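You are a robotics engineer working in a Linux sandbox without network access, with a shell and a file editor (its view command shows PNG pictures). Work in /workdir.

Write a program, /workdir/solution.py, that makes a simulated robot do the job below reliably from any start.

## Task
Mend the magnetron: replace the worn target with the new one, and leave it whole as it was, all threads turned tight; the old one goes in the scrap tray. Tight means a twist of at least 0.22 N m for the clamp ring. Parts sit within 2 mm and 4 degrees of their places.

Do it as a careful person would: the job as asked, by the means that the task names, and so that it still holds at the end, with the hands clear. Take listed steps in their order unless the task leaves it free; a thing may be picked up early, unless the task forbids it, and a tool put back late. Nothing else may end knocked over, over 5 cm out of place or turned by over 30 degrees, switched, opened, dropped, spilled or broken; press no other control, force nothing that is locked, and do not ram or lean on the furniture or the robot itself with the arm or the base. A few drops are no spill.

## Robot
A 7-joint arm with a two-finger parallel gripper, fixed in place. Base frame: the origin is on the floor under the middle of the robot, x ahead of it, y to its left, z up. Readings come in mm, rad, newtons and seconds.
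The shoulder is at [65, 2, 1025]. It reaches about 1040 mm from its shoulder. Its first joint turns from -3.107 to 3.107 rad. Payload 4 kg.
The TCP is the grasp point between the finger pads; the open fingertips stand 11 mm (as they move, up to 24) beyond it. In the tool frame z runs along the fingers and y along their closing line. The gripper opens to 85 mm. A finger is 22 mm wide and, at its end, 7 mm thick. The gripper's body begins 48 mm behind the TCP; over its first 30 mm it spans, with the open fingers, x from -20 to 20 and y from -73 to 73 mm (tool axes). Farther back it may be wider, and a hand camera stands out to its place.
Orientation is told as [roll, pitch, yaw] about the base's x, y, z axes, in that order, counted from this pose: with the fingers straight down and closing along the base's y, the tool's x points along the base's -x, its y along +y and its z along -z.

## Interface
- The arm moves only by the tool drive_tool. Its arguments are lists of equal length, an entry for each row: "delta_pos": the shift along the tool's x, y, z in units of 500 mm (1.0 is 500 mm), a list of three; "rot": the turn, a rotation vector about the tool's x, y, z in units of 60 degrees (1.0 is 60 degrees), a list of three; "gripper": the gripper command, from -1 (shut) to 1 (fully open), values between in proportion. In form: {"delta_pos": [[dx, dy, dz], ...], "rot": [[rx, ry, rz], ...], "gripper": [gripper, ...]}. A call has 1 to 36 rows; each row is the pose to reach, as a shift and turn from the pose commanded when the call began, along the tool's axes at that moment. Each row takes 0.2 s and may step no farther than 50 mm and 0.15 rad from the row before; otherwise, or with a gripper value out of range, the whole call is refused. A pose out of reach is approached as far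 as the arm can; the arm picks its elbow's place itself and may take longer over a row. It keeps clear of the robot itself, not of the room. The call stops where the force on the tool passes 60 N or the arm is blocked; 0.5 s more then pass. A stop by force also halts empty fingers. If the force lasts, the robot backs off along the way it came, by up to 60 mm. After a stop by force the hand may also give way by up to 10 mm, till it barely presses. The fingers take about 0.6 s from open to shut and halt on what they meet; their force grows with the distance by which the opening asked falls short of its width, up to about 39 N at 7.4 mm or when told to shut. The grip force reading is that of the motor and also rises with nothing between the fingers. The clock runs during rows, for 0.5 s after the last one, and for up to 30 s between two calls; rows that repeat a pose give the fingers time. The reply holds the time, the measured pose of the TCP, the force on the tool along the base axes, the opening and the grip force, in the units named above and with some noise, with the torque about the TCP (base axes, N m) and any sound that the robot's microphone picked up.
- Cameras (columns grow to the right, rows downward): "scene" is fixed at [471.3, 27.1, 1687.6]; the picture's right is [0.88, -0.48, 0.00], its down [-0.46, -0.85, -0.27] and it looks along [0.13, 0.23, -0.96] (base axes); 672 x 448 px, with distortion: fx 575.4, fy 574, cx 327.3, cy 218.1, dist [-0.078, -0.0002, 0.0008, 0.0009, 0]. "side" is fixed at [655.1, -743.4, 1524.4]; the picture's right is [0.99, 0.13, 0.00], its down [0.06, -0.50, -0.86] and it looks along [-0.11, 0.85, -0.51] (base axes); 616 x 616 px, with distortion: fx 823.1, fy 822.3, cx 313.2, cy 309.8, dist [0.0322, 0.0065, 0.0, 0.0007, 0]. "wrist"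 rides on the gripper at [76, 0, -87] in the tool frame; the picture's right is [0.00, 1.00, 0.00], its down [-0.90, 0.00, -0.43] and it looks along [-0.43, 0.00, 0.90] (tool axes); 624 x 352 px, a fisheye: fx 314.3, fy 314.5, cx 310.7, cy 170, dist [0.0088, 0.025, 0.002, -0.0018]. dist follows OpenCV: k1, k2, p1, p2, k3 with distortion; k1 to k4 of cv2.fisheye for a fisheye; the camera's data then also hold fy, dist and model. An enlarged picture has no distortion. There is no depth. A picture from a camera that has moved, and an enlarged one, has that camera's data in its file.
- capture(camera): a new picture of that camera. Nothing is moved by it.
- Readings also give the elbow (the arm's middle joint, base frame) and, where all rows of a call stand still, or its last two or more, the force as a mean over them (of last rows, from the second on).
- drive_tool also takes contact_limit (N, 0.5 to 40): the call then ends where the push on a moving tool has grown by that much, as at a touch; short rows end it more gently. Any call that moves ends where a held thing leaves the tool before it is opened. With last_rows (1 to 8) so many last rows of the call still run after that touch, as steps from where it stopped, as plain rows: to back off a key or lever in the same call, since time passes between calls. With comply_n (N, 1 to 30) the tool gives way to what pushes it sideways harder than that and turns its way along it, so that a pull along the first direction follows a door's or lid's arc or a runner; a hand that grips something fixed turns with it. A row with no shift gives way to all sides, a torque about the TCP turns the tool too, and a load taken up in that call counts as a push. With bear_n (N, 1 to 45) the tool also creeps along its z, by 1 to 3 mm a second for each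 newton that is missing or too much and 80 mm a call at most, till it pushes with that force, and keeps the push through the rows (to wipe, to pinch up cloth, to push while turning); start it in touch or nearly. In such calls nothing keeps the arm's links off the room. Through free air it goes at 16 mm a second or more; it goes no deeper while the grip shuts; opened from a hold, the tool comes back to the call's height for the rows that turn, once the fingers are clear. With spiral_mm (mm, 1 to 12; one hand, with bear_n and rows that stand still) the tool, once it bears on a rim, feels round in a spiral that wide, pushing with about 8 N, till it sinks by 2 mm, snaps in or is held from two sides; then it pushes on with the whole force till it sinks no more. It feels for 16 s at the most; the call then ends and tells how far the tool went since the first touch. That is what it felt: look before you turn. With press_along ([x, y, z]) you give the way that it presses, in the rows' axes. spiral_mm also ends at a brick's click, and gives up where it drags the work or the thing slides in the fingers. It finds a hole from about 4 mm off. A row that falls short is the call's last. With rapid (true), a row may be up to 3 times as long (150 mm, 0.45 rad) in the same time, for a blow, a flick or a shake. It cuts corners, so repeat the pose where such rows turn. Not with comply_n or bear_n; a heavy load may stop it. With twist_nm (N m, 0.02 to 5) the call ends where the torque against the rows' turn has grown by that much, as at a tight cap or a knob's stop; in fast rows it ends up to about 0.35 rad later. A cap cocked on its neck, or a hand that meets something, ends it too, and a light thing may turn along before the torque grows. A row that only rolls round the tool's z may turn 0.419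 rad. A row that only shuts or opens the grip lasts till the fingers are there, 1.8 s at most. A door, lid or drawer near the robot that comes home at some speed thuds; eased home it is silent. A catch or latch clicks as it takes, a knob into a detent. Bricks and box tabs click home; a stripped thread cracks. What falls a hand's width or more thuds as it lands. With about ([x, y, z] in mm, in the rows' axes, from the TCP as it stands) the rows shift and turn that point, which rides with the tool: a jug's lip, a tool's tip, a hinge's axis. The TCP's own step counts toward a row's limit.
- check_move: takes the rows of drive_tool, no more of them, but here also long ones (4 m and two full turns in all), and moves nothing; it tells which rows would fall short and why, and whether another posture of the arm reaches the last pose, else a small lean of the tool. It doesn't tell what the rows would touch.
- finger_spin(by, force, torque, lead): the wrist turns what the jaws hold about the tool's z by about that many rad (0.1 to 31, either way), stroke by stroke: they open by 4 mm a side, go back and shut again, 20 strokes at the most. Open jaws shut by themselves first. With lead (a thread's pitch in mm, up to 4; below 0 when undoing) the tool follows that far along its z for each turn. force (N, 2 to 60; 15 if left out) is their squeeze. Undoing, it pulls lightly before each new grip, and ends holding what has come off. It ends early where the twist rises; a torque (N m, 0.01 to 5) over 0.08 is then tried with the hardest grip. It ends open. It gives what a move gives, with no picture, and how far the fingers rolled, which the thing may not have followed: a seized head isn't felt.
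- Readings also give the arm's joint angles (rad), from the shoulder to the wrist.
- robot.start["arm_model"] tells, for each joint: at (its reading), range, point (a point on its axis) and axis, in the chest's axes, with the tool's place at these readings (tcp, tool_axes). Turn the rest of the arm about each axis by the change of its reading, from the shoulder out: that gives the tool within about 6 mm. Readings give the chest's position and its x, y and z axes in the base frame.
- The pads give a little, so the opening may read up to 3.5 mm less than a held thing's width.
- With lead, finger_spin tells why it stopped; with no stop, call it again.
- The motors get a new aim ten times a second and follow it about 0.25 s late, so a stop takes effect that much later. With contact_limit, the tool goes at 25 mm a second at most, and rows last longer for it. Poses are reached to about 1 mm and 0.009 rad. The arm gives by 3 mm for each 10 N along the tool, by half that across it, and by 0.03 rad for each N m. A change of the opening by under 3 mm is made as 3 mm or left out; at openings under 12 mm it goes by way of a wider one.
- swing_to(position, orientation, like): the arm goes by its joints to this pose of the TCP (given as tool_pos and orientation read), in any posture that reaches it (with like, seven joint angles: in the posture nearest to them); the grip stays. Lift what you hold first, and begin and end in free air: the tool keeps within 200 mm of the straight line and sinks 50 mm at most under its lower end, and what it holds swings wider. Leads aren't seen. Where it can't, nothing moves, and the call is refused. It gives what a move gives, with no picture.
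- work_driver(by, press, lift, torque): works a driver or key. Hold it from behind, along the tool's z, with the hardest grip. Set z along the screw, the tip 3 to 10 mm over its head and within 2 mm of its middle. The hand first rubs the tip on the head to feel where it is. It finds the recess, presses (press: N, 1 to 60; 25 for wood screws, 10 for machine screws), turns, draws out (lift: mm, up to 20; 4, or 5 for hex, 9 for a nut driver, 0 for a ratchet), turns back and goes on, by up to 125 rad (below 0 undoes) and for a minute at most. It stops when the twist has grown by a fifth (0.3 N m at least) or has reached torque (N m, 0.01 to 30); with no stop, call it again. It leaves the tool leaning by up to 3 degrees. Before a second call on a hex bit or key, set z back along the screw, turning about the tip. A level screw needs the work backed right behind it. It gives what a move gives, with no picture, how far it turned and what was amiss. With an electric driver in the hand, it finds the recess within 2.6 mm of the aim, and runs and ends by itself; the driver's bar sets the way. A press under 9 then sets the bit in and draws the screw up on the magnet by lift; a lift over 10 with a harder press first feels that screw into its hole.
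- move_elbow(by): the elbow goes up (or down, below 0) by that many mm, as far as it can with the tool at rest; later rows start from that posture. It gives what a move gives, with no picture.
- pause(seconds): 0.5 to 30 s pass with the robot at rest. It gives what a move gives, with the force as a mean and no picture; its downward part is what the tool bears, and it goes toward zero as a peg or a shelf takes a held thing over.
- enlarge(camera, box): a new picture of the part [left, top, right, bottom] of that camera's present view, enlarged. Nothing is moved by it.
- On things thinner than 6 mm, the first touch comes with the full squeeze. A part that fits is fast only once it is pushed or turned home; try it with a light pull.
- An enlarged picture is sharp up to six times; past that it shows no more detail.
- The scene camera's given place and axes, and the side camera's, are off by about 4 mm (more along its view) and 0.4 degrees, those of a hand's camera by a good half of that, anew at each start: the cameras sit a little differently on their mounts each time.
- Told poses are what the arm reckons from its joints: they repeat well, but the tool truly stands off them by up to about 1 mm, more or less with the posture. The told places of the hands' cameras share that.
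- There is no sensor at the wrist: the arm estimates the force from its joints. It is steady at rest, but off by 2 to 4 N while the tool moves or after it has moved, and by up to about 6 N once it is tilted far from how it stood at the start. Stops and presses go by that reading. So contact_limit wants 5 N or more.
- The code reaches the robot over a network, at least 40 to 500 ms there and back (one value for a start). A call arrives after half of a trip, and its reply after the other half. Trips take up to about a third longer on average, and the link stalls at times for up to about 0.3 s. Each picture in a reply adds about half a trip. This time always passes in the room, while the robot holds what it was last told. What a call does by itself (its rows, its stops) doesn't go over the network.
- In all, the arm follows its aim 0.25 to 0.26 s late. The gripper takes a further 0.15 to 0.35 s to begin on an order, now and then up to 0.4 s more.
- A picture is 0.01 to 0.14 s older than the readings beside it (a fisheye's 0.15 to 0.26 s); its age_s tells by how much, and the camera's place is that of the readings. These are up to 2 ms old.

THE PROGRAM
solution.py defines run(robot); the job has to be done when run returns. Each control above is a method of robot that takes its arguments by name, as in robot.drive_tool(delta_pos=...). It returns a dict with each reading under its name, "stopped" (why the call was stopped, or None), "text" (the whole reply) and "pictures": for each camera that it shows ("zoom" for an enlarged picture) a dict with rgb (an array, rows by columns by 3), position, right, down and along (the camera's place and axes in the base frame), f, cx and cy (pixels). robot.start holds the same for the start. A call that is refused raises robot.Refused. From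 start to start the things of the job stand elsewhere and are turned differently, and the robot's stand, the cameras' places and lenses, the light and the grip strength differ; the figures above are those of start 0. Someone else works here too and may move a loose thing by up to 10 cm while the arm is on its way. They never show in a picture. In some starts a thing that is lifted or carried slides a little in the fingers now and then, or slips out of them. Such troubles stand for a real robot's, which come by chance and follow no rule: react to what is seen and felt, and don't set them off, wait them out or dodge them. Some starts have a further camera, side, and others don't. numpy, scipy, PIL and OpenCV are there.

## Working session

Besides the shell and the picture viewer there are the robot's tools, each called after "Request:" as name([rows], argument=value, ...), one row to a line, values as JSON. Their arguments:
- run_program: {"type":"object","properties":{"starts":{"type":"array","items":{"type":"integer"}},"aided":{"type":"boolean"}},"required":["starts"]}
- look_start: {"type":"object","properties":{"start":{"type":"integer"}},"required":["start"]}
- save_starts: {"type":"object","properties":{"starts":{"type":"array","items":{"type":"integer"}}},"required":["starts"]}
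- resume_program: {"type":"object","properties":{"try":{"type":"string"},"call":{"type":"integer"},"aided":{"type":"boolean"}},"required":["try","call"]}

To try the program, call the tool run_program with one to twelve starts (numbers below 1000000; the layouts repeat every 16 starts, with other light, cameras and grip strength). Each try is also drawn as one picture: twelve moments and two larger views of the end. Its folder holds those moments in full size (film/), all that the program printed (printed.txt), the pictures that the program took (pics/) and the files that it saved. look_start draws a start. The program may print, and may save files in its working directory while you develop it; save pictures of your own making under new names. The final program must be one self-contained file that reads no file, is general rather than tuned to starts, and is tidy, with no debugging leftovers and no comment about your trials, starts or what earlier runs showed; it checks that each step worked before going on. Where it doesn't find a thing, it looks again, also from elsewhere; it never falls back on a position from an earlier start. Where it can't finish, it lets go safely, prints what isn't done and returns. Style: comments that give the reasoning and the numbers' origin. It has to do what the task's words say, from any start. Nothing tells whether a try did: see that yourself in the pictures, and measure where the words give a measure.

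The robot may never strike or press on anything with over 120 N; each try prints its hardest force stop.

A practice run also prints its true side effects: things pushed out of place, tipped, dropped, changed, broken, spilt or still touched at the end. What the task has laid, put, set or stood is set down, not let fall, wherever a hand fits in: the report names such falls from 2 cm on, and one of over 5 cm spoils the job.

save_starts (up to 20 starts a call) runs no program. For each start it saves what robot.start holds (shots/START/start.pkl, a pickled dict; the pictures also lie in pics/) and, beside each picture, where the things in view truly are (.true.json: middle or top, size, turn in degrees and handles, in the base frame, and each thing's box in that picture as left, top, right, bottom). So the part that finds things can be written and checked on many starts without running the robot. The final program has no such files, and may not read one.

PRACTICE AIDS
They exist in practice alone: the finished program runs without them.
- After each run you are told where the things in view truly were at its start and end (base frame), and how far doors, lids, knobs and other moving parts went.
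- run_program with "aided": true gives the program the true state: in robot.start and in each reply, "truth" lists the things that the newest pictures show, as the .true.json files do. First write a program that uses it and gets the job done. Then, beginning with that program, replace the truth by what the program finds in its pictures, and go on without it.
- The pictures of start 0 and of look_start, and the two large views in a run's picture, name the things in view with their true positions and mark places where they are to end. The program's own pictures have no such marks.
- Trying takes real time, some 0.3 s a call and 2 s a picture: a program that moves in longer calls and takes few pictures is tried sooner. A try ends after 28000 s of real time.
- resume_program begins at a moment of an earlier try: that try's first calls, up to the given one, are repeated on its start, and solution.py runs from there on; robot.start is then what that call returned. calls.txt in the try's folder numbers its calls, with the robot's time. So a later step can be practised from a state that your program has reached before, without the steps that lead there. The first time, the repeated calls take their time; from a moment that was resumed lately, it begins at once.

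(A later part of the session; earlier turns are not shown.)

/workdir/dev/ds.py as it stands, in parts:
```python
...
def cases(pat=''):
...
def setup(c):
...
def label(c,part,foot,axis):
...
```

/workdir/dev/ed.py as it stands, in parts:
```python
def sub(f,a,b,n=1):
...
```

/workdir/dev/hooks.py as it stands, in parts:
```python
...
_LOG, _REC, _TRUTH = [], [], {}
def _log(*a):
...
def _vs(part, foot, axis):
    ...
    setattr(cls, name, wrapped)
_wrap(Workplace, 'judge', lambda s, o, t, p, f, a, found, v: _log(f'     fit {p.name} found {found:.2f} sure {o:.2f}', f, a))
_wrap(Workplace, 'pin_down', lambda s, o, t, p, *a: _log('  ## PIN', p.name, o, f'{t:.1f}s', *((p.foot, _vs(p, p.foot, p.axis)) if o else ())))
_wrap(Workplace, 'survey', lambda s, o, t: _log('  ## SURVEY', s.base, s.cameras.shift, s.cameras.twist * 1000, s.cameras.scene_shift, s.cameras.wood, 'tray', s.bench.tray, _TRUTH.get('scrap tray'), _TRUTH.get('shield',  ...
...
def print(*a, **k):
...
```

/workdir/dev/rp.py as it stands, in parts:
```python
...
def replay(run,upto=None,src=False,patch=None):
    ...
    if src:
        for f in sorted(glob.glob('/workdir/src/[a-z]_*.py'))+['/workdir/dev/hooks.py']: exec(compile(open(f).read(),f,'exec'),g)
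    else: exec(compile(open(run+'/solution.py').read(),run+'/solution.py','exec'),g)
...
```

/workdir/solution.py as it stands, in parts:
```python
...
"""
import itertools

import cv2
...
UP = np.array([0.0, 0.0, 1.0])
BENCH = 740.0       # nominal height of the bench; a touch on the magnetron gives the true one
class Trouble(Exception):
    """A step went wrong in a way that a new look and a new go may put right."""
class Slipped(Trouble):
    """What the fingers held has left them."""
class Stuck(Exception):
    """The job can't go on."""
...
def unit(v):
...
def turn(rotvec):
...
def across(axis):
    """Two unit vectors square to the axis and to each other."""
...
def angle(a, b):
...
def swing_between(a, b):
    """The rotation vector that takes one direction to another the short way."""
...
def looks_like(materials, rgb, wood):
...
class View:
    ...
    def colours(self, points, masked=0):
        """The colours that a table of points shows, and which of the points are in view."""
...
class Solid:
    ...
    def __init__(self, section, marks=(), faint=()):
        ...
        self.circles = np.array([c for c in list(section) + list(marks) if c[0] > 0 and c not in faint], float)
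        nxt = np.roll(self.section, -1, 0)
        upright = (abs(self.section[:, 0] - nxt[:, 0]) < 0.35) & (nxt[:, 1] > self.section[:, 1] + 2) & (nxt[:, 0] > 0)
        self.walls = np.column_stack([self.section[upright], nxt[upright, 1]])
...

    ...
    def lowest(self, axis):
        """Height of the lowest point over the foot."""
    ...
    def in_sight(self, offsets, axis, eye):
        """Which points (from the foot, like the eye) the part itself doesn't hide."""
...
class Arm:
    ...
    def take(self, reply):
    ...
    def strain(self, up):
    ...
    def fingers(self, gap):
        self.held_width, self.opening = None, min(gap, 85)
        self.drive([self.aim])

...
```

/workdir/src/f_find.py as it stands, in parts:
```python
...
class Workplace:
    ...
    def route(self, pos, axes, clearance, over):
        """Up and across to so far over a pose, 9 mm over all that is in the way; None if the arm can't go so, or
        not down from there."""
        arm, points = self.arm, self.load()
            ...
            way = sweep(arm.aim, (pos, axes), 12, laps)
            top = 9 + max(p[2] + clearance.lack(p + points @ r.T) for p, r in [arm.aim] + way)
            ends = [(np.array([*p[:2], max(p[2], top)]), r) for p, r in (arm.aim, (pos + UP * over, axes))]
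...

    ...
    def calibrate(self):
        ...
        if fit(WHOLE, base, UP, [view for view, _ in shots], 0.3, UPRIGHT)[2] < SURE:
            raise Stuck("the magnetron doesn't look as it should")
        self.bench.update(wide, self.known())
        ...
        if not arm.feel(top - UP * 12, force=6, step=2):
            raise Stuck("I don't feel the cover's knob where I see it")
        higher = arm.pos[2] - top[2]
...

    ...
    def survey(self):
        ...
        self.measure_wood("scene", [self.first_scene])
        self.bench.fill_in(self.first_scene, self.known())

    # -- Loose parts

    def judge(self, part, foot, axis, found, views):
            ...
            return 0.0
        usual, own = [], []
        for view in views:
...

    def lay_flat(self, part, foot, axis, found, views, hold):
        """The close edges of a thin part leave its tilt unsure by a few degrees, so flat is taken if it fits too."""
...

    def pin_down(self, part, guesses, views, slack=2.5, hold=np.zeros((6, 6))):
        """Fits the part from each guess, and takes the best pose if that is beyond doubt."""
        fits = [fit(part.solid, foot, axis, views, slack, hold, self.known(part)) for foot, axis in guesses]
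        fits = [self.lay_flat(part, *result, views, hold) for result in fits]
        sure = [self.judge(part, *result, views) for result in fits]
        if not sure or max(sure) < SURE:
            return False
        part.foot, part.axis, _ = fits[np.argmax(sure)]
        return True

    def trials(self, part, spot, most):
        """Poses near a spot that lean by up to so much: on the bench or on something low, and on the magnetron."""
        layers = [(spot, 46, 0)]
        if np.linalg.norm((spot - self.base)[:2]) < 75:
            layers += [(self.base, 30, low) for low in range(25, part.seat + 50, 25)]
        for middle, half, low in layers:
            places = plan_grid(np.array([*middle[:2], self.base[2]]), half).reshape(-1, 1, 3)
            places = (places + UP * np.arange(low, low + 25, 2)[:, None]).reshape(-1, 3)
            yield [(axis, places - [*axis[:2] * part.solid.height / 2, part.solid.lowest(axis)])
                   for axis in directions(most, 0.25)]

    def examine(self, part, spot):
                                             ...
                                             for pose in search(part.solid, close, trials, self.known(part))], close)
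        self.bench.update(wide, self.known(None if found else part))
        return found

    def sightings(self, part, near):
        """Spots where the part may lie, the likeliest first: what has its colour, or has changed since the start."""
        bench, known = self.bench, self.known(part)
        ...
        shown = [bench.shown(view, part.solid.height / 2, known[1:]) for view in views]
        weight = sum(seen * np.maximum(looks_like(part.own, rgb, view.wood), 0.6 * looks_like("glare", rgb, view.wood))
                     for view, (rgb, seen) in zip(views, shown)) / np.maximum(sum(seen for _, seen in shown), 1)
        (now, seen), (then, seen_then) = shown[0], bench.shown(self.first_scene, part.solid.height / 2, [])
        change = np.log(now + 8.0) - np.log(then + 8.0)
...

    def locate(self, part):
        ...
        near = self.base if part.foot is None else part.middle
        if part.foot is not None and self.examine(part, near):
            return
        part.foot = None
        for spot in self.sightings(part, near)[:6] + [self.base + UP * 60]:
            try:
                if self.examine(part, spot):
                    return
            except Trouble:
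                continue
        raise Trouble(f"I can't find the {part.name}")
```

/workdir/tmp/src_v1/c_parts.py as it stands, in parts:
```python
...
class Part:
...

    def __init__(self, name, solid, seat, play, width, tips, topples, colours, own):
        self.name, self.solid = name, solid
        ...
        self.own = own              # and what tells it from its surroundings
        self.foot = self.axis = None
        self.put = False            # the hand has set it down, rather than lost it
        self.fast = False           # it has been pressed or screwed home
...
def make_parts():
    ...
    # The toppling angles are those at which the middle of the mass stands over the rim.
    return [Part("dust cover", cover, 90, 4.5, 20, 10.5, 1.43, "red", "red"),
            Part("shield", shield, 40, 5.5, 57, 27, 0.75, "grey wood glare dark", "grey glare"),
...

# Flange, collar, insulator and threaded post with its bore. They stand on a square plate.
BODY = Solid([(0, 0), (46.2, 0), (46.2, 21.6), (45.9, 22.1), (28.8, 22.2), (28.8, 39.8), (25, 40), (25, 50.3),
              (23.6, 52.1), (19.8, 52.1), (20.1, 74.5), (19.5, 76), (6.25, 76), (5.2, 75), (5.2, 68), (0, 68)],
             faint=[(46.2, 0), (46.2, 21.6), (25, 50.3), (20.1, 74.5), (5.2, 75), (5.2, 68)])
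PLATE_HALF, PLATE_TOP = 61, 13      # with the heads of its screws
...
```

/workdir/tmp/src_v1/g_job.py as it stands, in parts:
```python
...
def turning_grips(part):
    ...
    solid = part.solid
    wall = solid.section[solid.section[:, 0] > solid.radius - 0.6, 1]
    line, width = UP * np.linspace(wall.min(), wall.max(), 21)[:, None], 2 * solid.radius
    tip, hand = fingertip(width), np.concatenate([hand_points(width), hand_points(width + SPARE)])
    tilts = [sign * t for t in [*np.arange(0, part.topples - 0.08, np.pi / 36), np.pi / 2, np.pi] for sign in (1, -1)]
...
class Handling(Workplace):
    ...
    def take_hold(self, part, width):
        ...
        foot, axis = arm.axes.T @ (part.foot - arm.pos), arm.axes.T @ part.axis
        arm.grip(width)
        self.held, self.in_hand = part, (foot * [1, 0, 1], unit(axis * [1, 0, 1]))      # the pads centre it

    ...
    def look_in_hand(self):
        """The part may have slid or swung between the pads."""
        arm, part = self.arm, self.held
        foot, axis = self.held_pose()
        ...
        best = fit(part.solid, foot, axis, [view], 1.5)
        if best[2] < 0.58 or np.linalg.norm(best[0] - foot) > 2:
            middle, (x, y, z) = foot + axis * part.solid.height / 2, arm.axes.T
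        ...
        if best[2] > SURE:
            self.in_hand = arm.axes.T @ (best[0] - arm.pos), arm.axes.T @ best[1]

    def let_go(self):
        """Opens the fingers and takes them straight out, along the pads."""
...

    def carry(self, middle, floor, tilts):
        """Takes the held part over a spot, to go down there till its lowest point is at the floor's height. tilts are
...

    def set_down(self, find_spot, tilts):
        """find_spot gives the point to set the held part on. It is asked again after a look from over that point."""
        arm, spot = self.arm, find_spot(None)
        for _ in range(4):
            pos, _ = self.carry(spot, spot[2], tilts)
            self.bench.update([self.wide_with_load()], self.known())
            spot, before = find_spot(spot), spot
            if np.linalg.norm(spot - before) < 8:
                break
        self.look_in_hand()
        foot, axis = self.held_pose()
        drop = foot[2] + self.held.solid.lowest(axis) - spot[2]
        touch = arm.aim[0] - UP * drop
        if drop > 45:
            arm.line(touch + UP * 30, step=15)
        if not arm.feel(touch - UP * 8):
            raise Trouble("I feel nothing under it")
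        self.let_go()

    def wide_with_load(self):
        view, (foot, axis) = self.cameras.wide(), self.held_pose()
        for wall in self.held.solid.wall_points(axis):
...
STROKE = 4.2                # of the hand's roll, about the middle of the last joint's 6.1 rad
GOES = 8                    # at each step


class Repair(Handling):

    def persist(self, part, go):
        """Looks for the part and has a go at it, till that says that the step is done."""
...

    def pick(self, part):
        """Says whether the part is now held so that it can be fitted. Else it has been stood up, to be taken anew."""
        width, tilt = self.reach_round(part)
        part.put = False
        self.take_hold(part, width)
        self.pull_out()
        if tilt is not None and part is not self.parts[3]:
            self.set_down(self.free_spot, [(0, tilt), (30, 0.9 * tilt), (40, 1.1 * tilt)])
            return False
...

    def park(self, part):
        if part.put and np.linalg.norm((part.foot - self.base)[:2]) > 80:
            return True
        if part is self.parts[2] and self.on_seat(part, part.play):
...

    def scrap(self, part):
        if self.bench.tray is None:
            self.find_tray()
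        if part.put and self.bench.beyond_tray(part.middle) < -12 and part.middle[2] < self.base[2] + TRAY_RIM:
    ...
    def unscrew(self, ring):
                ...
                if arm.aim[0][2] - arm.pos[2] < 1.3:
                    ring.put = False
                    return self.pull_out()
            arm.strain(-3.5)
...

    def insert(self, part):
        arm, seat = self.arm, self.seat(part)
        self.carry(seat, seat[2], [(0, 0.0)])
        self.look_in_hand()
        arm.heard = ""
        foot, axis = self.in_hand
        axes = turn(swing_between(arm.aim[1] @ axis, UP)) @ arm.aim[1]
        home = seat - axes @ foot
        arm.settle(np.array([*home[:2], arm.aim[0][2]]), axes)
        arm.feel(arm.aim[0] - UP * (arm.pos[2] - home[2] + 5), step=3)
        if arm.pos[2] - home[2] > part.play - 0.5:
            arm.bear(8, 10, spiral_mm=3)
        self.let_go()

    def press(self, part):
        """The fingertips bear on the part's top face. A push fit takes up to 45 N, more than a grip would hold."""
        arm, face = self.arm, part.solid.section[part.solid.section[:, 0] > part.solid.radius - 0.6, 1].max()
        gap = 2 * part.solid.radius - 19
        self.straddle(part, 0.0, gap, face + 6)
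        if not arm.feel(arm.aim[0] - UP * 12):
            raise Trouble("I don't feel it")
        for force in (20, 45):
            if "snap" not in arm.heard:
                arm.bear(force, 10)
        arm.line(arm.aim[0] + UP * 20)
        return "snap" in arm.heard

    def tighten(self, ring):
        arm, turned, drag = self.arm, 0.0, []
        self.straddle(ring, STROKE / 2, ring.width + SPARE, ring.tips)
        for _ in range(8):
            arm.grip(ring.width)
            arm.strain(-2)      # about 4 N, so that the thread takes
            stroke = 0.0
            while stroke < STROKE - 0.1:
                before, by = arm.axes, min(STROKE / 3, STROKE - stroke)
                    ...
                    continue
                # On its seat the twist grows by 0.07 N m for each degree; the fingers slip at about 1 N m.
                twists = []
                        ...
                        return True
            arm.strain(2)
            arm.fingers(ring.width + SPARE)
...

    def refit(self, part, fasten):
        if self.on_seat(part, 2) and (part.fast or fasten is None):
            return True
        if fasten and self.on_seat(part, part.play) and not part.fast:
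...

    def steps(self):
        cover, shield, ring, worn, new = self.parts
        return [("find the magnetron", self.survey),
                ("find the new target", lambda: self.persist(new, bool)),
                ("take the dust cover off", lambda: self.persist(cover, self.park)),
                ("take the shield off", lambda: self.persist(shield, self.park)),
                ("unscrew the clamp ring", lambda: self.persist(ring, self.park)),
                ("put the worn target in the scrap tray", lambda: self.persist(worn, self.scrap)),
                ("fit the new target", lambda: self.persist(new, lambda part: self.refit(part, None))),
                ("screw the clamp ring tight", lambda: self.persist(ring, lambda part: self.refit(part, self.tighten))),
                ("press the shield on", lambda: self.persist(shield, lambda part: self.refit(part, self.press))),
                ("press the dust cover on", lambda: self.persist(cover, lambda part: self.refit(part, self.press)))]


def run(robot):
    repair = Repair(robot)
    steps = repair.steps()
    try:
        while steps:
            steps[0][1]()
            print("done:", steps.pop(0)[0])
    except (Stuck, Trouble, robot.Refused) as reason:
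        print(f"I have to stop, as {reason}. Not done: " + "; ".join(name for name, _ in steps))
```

```bash
cd /workdir
python3 - <<'E'
import sys; sys.path.insert(0,'dev')
from ed import sub
# ---- parts: face colours
sub('c',"topples, colours, own):","topples, colours, own, face):")
sub('c',"""        self.foot = self.axis = None
""","""        self.face = face            # between which radii its top face shows which colours
        self.foot = self.axis = None
""")
s=open('src/c_parts.py').read(); a=s.index('    return [Part("dust cover"'); b=s.index('\n\n\n# Flange')
open('src/c_parts.py','w').write(s[:a]+'''    return [Part("dust cover", cover, 90, 4.5, 20, 10.5, 1.43, "red", "red", (0, 8, "red")),
            Part("shield", shield, 40, 5.5, 57, 27, 0.75, "grey wood glare dark", "grey glare", (20, 28, "grey glare")),
            Part("clamp ring", ring, 64, 5.5, 48, 3.5, 1.08, "yellow orange glare wood dark", "yellow",
                 (17.5, 23.5, "yellow glare")),
            Part("worn target", worn, 70, 2, 38, 7.5, 1.38, "yellow orange glare grey dark", "yellow orange",
                 (6, 14.5, "dark grey")),
            Part("new target", new, 70, 2, 38, 7.5, 1.38, "yellow orange glare dark", "yellow orange",
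                 (0, 18, "yellow glare"))]'''+s[b:])
sub('b',"""        nxt = np.roll(self.section, -1, 0)
""","""        widest = self.section[self.section[:, 0] > self.radius - 0.6, 1]
        self.belt = widest.min(), widest.max()      # the heights between which it is widest
        nxt = np.roll(self.section, -1, 0)
""")
sub('g','''    wall = solid.section[solid.section[:, 0] > solid.radius - 0.6, 1]
    line, width = UP * np.linspace(wall.min(), wall.max(), 21)[:, None], 2 * solid.radius
''','''    wall = solid.belt
    line, width = UP * np.linspace(*wall, 21)[:, None], 2 * solid.radius
''')
# ---- judging
s=open('src/f_find.py').read(); a=s.index('        usual, own = [], []'); b=s.index('    def lay_flat')
s=s[:a]+'''        up = (points - foot) @ axis
        out = np.linalg.norm(points - foot - up[:, None] * axis, axis=1)
        on_face = (up > part.solid.height - 0.5) & (out >= part.face[0]) & (out <= part.face[1])
        usual, own, face = [], [], []
        for view in views:
            rgb, seen = view.colours(points[None])
            for solid, at, its_axis in known + [(part.solid, foot, axis)]:
                seen &= solid.in_sight(points - at, its_axis, view.eye - at)
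            usual.extend(looks_like(part.colours, rgb, view.wood)[seen])
            own.extend(looks_like(part.own, rgb, view.wood)[seen])
            if unit(view.eye - foot) @ axis > 0.5:      # at a flat angle, metal mirrors its surroundings
                face.extend(looks_like(part.face[2], rgb, view.wood)[seen & on_face])
        return found * (np.mean(usual or 0) > 0.7 and np.mean(own or 0) > 0.1 and np.mean(face or 1) > 0.55)

'''+s[b:]
a=s.index('    def pin_down'); b=s.index('    def trials')
s=s[:a]+'''    def pin_down(self, part, guesses, views, slack=2.5, hold=np.zeros((6, 6))):
        """Fits the part from each guess, and takes the best pose if that is beyond doubt."""
        def rated(guess, slack):
            result = self.lay_flat(part, *fit(part.solid, *guess, views, slack, hold, self.known(part)), views, hold)
            return self.judge(part, *result, views), *result[:2]

        results = [rated(guess, slack) for guess in guesses]
        sure, foot, axis = max(results, key=lambda result: result[0])
        if sure > SURE - 0.15 and not hold.any():
            # Its edges lie side by side, so a fit can catch on the wrong one; and upside down it looks much the same.
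            belt = np.mean(part.solid.belt)
            rivals = [(0, -axis), (2, axis), (-2, axis)] + [(0, unit(axis + k * way)) for way in across(axis) for k in (0.12, -0.12)]
            results += [rated((foot + axis * (belt + up) - other * belt, other), 1.5) for up, other in rivals]
            sure, foot, axis = max(results, key=lambda result: result[0])
        if sure > SURE:
            part.foot, part.axis = foot, axis
        return sure > SURE

'''+s[b:]
open('src/f_find.py','w').write(s)
sub('f','''        self.bench.update(wide, self.known(None if found else part))
        return found
''','''        self.bench.update(wide, self.known(None if found else part))
        if found and np.linalg.norm((part.middle - spot)[:2]) > 25:     # near the pictures' edge
            return self.examine(part, part.middle)
        return found
''')
sub('f','''        weight = sum(seen * np.maximum(looks_like(part.own, rgb, view.wood), 0.6 * looks_like("glare", rgb, view.wood))
                     for view, (rgb, seen) in zip(views, shown)) / np.maximum(sum(seen for _, seen in shown), 1)
''','''        weight, in_tray = 0, bench.beyond_tray(bench.grid) < 10
        for view, (rgb, seen) in zip(views, shown):
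            own = looks_like(part.own, rgb, view.wood) & ~(in_tray & looks_like("orange", rgb, view.wood))
            weight = weight + seen * np.maximum(own, 0.6 * looks_like("glare", rgb, view.wood))
        weight = weight / np.maximum(sum(seen for _, seen in shown), 1)
''')
sub('f',"top = 9 + max(","top = (15 if self.held else 9) + max(")
sub('f','''over a pose, 9 mm over all that is in the way; None if the arm can't go so, or
        not down from there."""''','''over a pose; None if the arm can't go so, or not down from there. The hand keeps
        9 mm over all that is in the way, and a load 15 mm, since that may slide down in the fingers."""''')
# ---- handling
sub('g','''        """The part may have slid or swung between the pads."""
''','''        """The part may have slid or swung between the pads; says whether it has, by much."""
''')
sub('g',"if best[2] < 0.58 or","if best[2] < 0.65 or")
sub('g','''            self.in_hand = arm.axes.T @ (best[0] - arm.pos), arm.axes.T @ best[1]
''','''            self.in_hand = arm.axes.T @ (best[0] - arm.pos), arm.axes.T @ best[1]
        return best[2] > SURE and (np.linalg.norm(best[0] - foot) > 4 or angle(best[1], axis) > 0.12)
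''')
s=open('src/g_job.py').read(); a=s.index('    def set_down('); b=s.index('    def wide_with_load')
s=s[:a]+'''    def set_down(self, find_spot, tilts):
        """find_spot gives the point to set the held part on. It is asked again after a look from just over that
        point, since the tray may have been moved, or something put in the way."""
        arm, spot = self.arm, find_spot(None)
        for _ in range(5):
            pos = self.carry(spot, tilts)
            if self.look_in_hand():
                continue
            self.bench.update([self.wide_with_load()], self.known())
            spot, before = find_spot(spot), spot
            if np.linalg.norm(spot - before) < 8 and arm.pos[2] > pos[2] + 35:
                arm.line(pos + UP * 25, step=12)
                self.bench.update([self.wide_with_load()], self.known())
                spot = find_spot(spot)
            if np.linalg.norm(spot - before) < 8:
                if not arm.feel(pos - UP * 10):
                    raise Trouble("I feel nothing under it")
                return self.let_go()
        raise Trouble("it doesn't come to rest")

'''+s[b:]
a=s.index('    def carry('); b=s.index('    def set_down(')
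s=s[:a]+'''    def carry(self, spot, tilts):
        """Takes the held part over a spot, and gives the place of the TCP at which it would touch down there. tilts
        are pairs of a cost and a tilt about the closing line."""
        arm, solid = self.arm, self.held.solid
        foot, axis = self.in_hand
        poses, pitch = [], np.arctan2(-axis[0], -axis[2])
        for (cost, tilt), spin in itertools.product(tilts, SPINS):
            axes = spin @ pitched(pitch + tilt)
            axes = turn(swing_between(axes @ axis, spin @ [np.sin(tilt), 0, np.cos(tilt)])) @ axes
            up = axes @ axis
            pos = spot - [*up[:2] * solid.height / 2, solid.lowest(up)] - axes @ foot
            # The fingers come down to within a mm of the post, which the map is too coarse to tell.
            poses.append((cost, pos + UP * 3, axes))
        return self.travel(self.ranked(poses, lambda: (arm.gap, arm.gap + SPARE)), self.clearance(), 8)[0] - UP * 3

'''+s[b:]
a=s.index('    def persist('); b=s.index('    def pick(')
s=s[:a]+'''    def persist(self, name, go):
        """Has one go after another, till one says that the step is done."""
        for _ in range(GOES):
            try:
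                if go():
                    return
            except (Trouble, self.arm.robot.Refused) as trouble:
                print(f"{name}: {trouble}")
                self.recover()
        raise Stuck(f"I can't {name}")

    def recover(self):
        """Empties the hand and takes it clear. What it holds is set down on free bench, or else right where it is."""
        arm, part = self.arm, self.held
        ways = [lambda: self.set_down(self.free_spot, ANY_TILT),
                lambda: arm.feel(np.array([*arm.aim[0][:2], self.base[2]])) and self.let_go()]
        for way in ways:
            if arm.held_width and self.held:
                with contextlib.suppress(Trouble, arm.robot.Refused):
                    way()
        if self.held:
            # It has slipped. It is likeliest to be right under the hand, once it has come to rest.
            self.held, part.axis = None, UP
            part.foot = np.array([*self.held_pose()[0][:2], self.base[2]])
            if np.linalg.norm(part.foot - self.base) < 12:
                part.foot = self.seat(part)
            arm.fingers(part.width + SPARE)
            arm.take(arm.robot.pause(seconds=3))
        elif arm.opening == 0:
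            arm.fingers(arm.gap + SPARE)
        with contextlib.suppress(Trouble):
            arm.line(arm.aim[0] + UP * np.clip(BENCH + LOOK_HEIGHT - arm.pos[2], 0, 40))

'''+s[b:]
a=s.index('    def insert('); b=s.index('    def tighten(')
s=s[:a]+'''    def insert(self, part):
        """Lets go only once the part has gone down on its seat."""
        arm, seat = self.arm, self.seat(part)
        arm.heard = ""
        for _ in range(4):
            self.carry(seat, [(0, 0.0)])
            if self.look_in_hand():
                continue
            foot, axis = self.in_hand
            axes = turn(swing_between(arm.aim[1] @ axis, UP)) @ arm.aim[1]
            home = seat - axes @ foot
            arm.settle(np.array([*home[:2], arm.aim[0][2]]), axes)
            arm.feel(arm.aim[0] - UP * (arm.pos[2] - home[2] + 5), step=3)
            if arm.pos[2] - home[2] > part.play - 0.5:
                arm.bear(8, 10, spiral_mm=3)
            if arm.pos[2] - home[2] < part.play - 0.5:
                return self.let_go()
            self.pull_out()
        raise Trouble("it doesn't go on its seat")

    def press(self, part):
        """The fingertips bear on the part's top face. A push fit takes up to 45 N, more than a grip would hold."""
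        arm, face, gap = self.arm, part.solid.belt[1], 2 * part.solid.radius - 19
        self.straddle(part, 0.0, gap, face + 6)
        if not arm.feel(arm.aim[0] - UP * 12):
            raise Trouble("I don't feel it")
        for force in (20, 33, 45):
            arm.bear(force, 10)
            if "snap" in arm.heard:
                break
        home = "snap" in arm.heard or arm.pos[2] < self.seat(part)[2] + face + fingertip(gap) + 0.6
        arm.line(arm.aim[0] + UP * 20)
        return home

'''+s[b:]
a=s.index('                # On its seat the twist'); b=s.index('            arm.strain(2)')
s=s[:a]+'''                # On its seat the twist grows by about 0.1 N m with each of these steps, and the fingers slip at 1 N m.
                # A reading is off by up to 0.25 N m, so the mean of three has to show twice what is asked.
                twists = []
                while len(twists) < 3 or len(twists) < 9 and np.mean(twists[-3:]) > 0.1:
                    arm.roll(0.035)
                    stroke += 0.035
                    twists.append(arm.readings["torque"][2] - np.median(drag or [0]))
                    if len(twists) > 2 and np.mean(twists[-3:]) > 2 * TIGHT:
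                        turns = (turned + stroke) / (2 * np.pi)
                        print(f"the ring holds {np.mean(twists[-3:]):.2f} N m after {turns:.1f} turns")
                        arm.fingers(ring.width + SPARE)
                        arm.line(arm.aim[0] + UP * 35)
                        return True
'''+s[b:]
a=s.index('    def steps(')
s=s[:a]+'''    def steps(self):
        cover, shield, ring, worn, new = self.parts
        return [("find the magnetron", self.survey),
                ("find the new target", lambda: self.locate(new)),
                ("take the dust cover off", lambda: self.park(cover)),
                ("take the shield off", lambda: self.park(shield)),
                ("unscrew the clamp ring", lambda: self.park(ring)),
                ("put the worn target in the scrap tray", lambda: self.scrap(worn)),
                ("fit the new target", lambda: self.refit(new, None)),
                ("screw the clamp ring tight", lambda: self.refit(ring, self.tighten)),
                ("press the shield on", lambda: self.refit(shield, self.press)),
                ("press the dust cover on", lambda: self.refit(cover, self.press)),
                ("see that the worn target is still in the tray", lambda: self.scrap(worn))]


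def run(robot):
    repair = Repair(robot)
    steps = repair.steps()
    try:
        while steps:
            repair.persist(*steps[0])
            print("done:", steps.pop(0)[0])
    except Stuck as reason:
        print(f"{reason}. Not done: " + "; ".join(name for name, _ in steps))
    if repair.rest is not None:
        with contextlib.suppress(Trouble, robot.Refused):
            repair.stand_back()
'''
open('src/g_job.py','w').write(s)
sub('a',"import itertools\n","import contextlib\nimport itertools\n")
sub('g',"    def park(self, part):\n","    def park(self, part):\n        self.locate(part)\n")
sub('g',"    def scrap(self, part):\n","    def scrap(self, part):\n        self.locate(part)\n")
sub('g',"    def refit(self, part, fasten):\n","    def refit(self, part, fasten):\n        self.locate(part)\n")
sub('f',"self.examine(part, near):\n            return\n","self.examine(part, near):\n            return True\n")
sub('f',"""            try:
                if self.examine(part, spot):
                    return
            except Trouble:
                continue
""","""            with contextlib.suppress(Trouble):      # a spot that the arm can't get over
                if self.examine(part, spot):
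                    return True
""")
sub('f',"""        self.bench.fill_in(self.first_scene, self.known())
""","""        self.bench.fill_in(self.first_scene, self.known())
        return True
""")
sub('f','raise Stuck("the magnetron doesn','raise Trouble("the magnetron doesn')
sub('f','raise Stuck("I don\'t feel','raise Trouble("I don\'t feel')
sub('g',"GOES = 8                    # at each step\n","TIGHT = 0.22                # N m\nGOES = 12                   # at each step\nANY_TILT = [(20 * abs(tilt), tilt) for tilt in np.radians(np.arange(-165, 181, 15))]\n")
sub('g',"""        self.pull_out()
        if tilt is not None""","""        self.pull_out()
        self.look_in_hand()
        if tilt is not None""")
sub('g',"                    ring.put = False\n","")
sub('g',"        part.put = False\n        self.take_hold","        self.take_hold")
sub('g',"        arm.grip(width)\n","        part.put = False\n        arm.grip(width)\n")
sub('d',"        self.held_width, self.opening = None, min(gap, 85)\n","        self.held_width, self.opening = None, min(gap, 85)\n")
open('dev/hooks.py','a').write('''

# ---- deliberate drops and misplacements, to exercise the recovery
CHAOS = 0
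if CHAOS:
    _move, _look, _rng, _drops = Arm.move, Handling.look_in_hand, [], {}
    def move(self, poses):
        W = _sys._getframe(1).f_locals.get('self')
        if not _rng: _rng.append(np.random.default_rng(int(self.robot.start['pictures']['scene']['rgb'].sum()) + CHAOS))
        rng = _rng[0]
        if _sys._getframe(1).f_code.co_name == 'travel' and W.held and len(poses) > 4 and _drops.get(W.held.name, 0) < 2 and rng.random() < 0.3:
            _drops[W.held.name] = _drops.get(W.held.name, 0) + 1
            k = int(rng.integers(1, min(len(poses), 19) - 2)); self.follow(poses[:k]); self.held_width, self.opening = None, self.gap + 14
            self.follow(poses[k:k + 4]); self.fingers(0); _log('>>> CHAOS drop', W.held.name, self.pos)
            raise Slipped('dropped')
        return _move(self, poses)
    Arm.move = move
    def look_in_hand(self):
        out = _look(self)
        if _sys._getframe(1).f_code.co_name == 'insert' and not out and _rng[0].random() < 0.4:
            a = _rng[0].uniform(0, 6.28); self.in_hand = self.in_hand[0] + 2.2 * np.array([np.cos(a), np.sin(a), 0]), self.in_hand[1]; _log('>>> CHAOS offset', self.held.name)
        return out
    Handling.look_in_hand = look_in_hand
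''')
sub('dev/hooks.py',"lambda s, o, t, p, f, a, found, v: _log(f'     fit {p.name} found {found:.2f} sure {o:.2f}', f, a))","lambda s, o, t, p, f, a, found, v: _log(f'     fit {p.name} found {found:.2f} sure {o:.2f}', f, a))")
sub('dev/hooks.py',"*((p.foot, _vs(p, p.foot, p.axis)) if o else ())","*((p.foot, _vs(p, p.foot, p.axis)) if o else ('truth', _TRUTH.get(p.name, {}).get('centre'), _TRUTH.get(p.name, {}).get('tilt')))")
E
cat > build.sh <<'E'
#!/bin/bash
# build.sh [dev [chaos-seed]]
cd /workdir; cat src/[a-z]_*.py > solution.py
[ "$1" = dev ] && sed "s/^CHAOS = 0/CHAOS = ${2:-0}/" dev/hooks.py >> solution.py
python3 -c "
import ast;ast.parse(open('solution.py').read())" && wc -l solution.py; python3 -m pyflakes solution.py 2>/dev/null | head
E
cat > tmp/d6.py <<'E'
import sys; sys.path.insert(0,'dev')
from ds import *
import collections
S=collections.Counter(); t0=time.time()
for c in cases(sys.argv[1] if len(sys.argv)>1 else ''):
    W,part,V=setup(c)
    if len(V)<2: continue
    had=any(label(c,part,*x)=='ok' for x in c['cands'])
    ok=W.pin_down(part,c['cands'],V); L=label(c,part,part.foot,part.axis) if ok else 'none'
    S[had,L]+=1
    if (had and L!='ok') or L in('near','far'): print(c['run'],c['n'],part.name,had,L,part.foot,part.axis,c['truth'].get(part.name))
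print(S,time.time()-t0)
E
python3 tmp/d6.py; ./build.sh dev 1
```

```text
/workdir/runs/020_start5 274 new target True near [557.11 411.43 758.48] [-0.18  0.17 -0.97] {'name': 'new target', 'centre': [554.0, 414.0, 748.0], 'size': [38.0, 38.0, 14.0], 'yaw': -135.0, 'tilt': 18, 'foot_top_z': [735.0, 761.0]}
Counter({(True, 'ok'): 97, (False, 'none'): 10, (True, 'near'): 1}) 155.73113632202148
1691 solution.py
```

```bash
cd /workdir && ls && wc -l src/*.py dev/*.py && cat build.sh
```

```text
build.sh
dev
pics
runs
shots
show.sh
solution.py
src
start0
sum.sh
tmp
tools.py
    34 src/a_head.py
   332 src/b_fit.py
    89 src/c_parts.py
   231 src/d_arm.py
   142 src/e_bench.py
   331 src/f_find.py
   443 src/g_job.py
    21 dev/ds.py
    37 dev/e1.py
    16 dev/e10.py
    10 dev/e2.py
    11 dev/e3.py
    15 dev/e4.py
    38 dev/e5.py
    30 dev/e6.py
    17 dev/e7.py
   101 dev/e8.py
    85 dev/e9.py
     3 dev/ed.py
    89 dev/hooks.py
    59 dev/lib0.py
    47 dev/lib1.py
     7 dev/m1.py
    15 dev/m2.py
    37 dev/m3.py
    10 dev/m4.py
     7 dev/m5.py
    23 dev/m6.py
    15 dev/m7.py
    10 dev/m8.py
    19 dev/mkds.py
    27 dev/p1.py
    41 dev/p2.py
    23 dev/p3.py
    49 dev/rp.py
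    22 dev/st.py
    18 dev/vt.py
  2504 total
#!/bin/bash
# build.sh [dev [chaos-seed]]
cd /workdir; cat src/[a-z]_*.py > solution.py
[ "$1" = dev ] && sed "s/^CHAOS = 0/CHAOS = ${2:-0}/" dev/hooks.py >> solution.py
python3 -c "
import ast;ast.parse(open('solution.py').read())" && wc -l solution.py; python3 -m pyflakes solution.py 2>/dev/null | head
```

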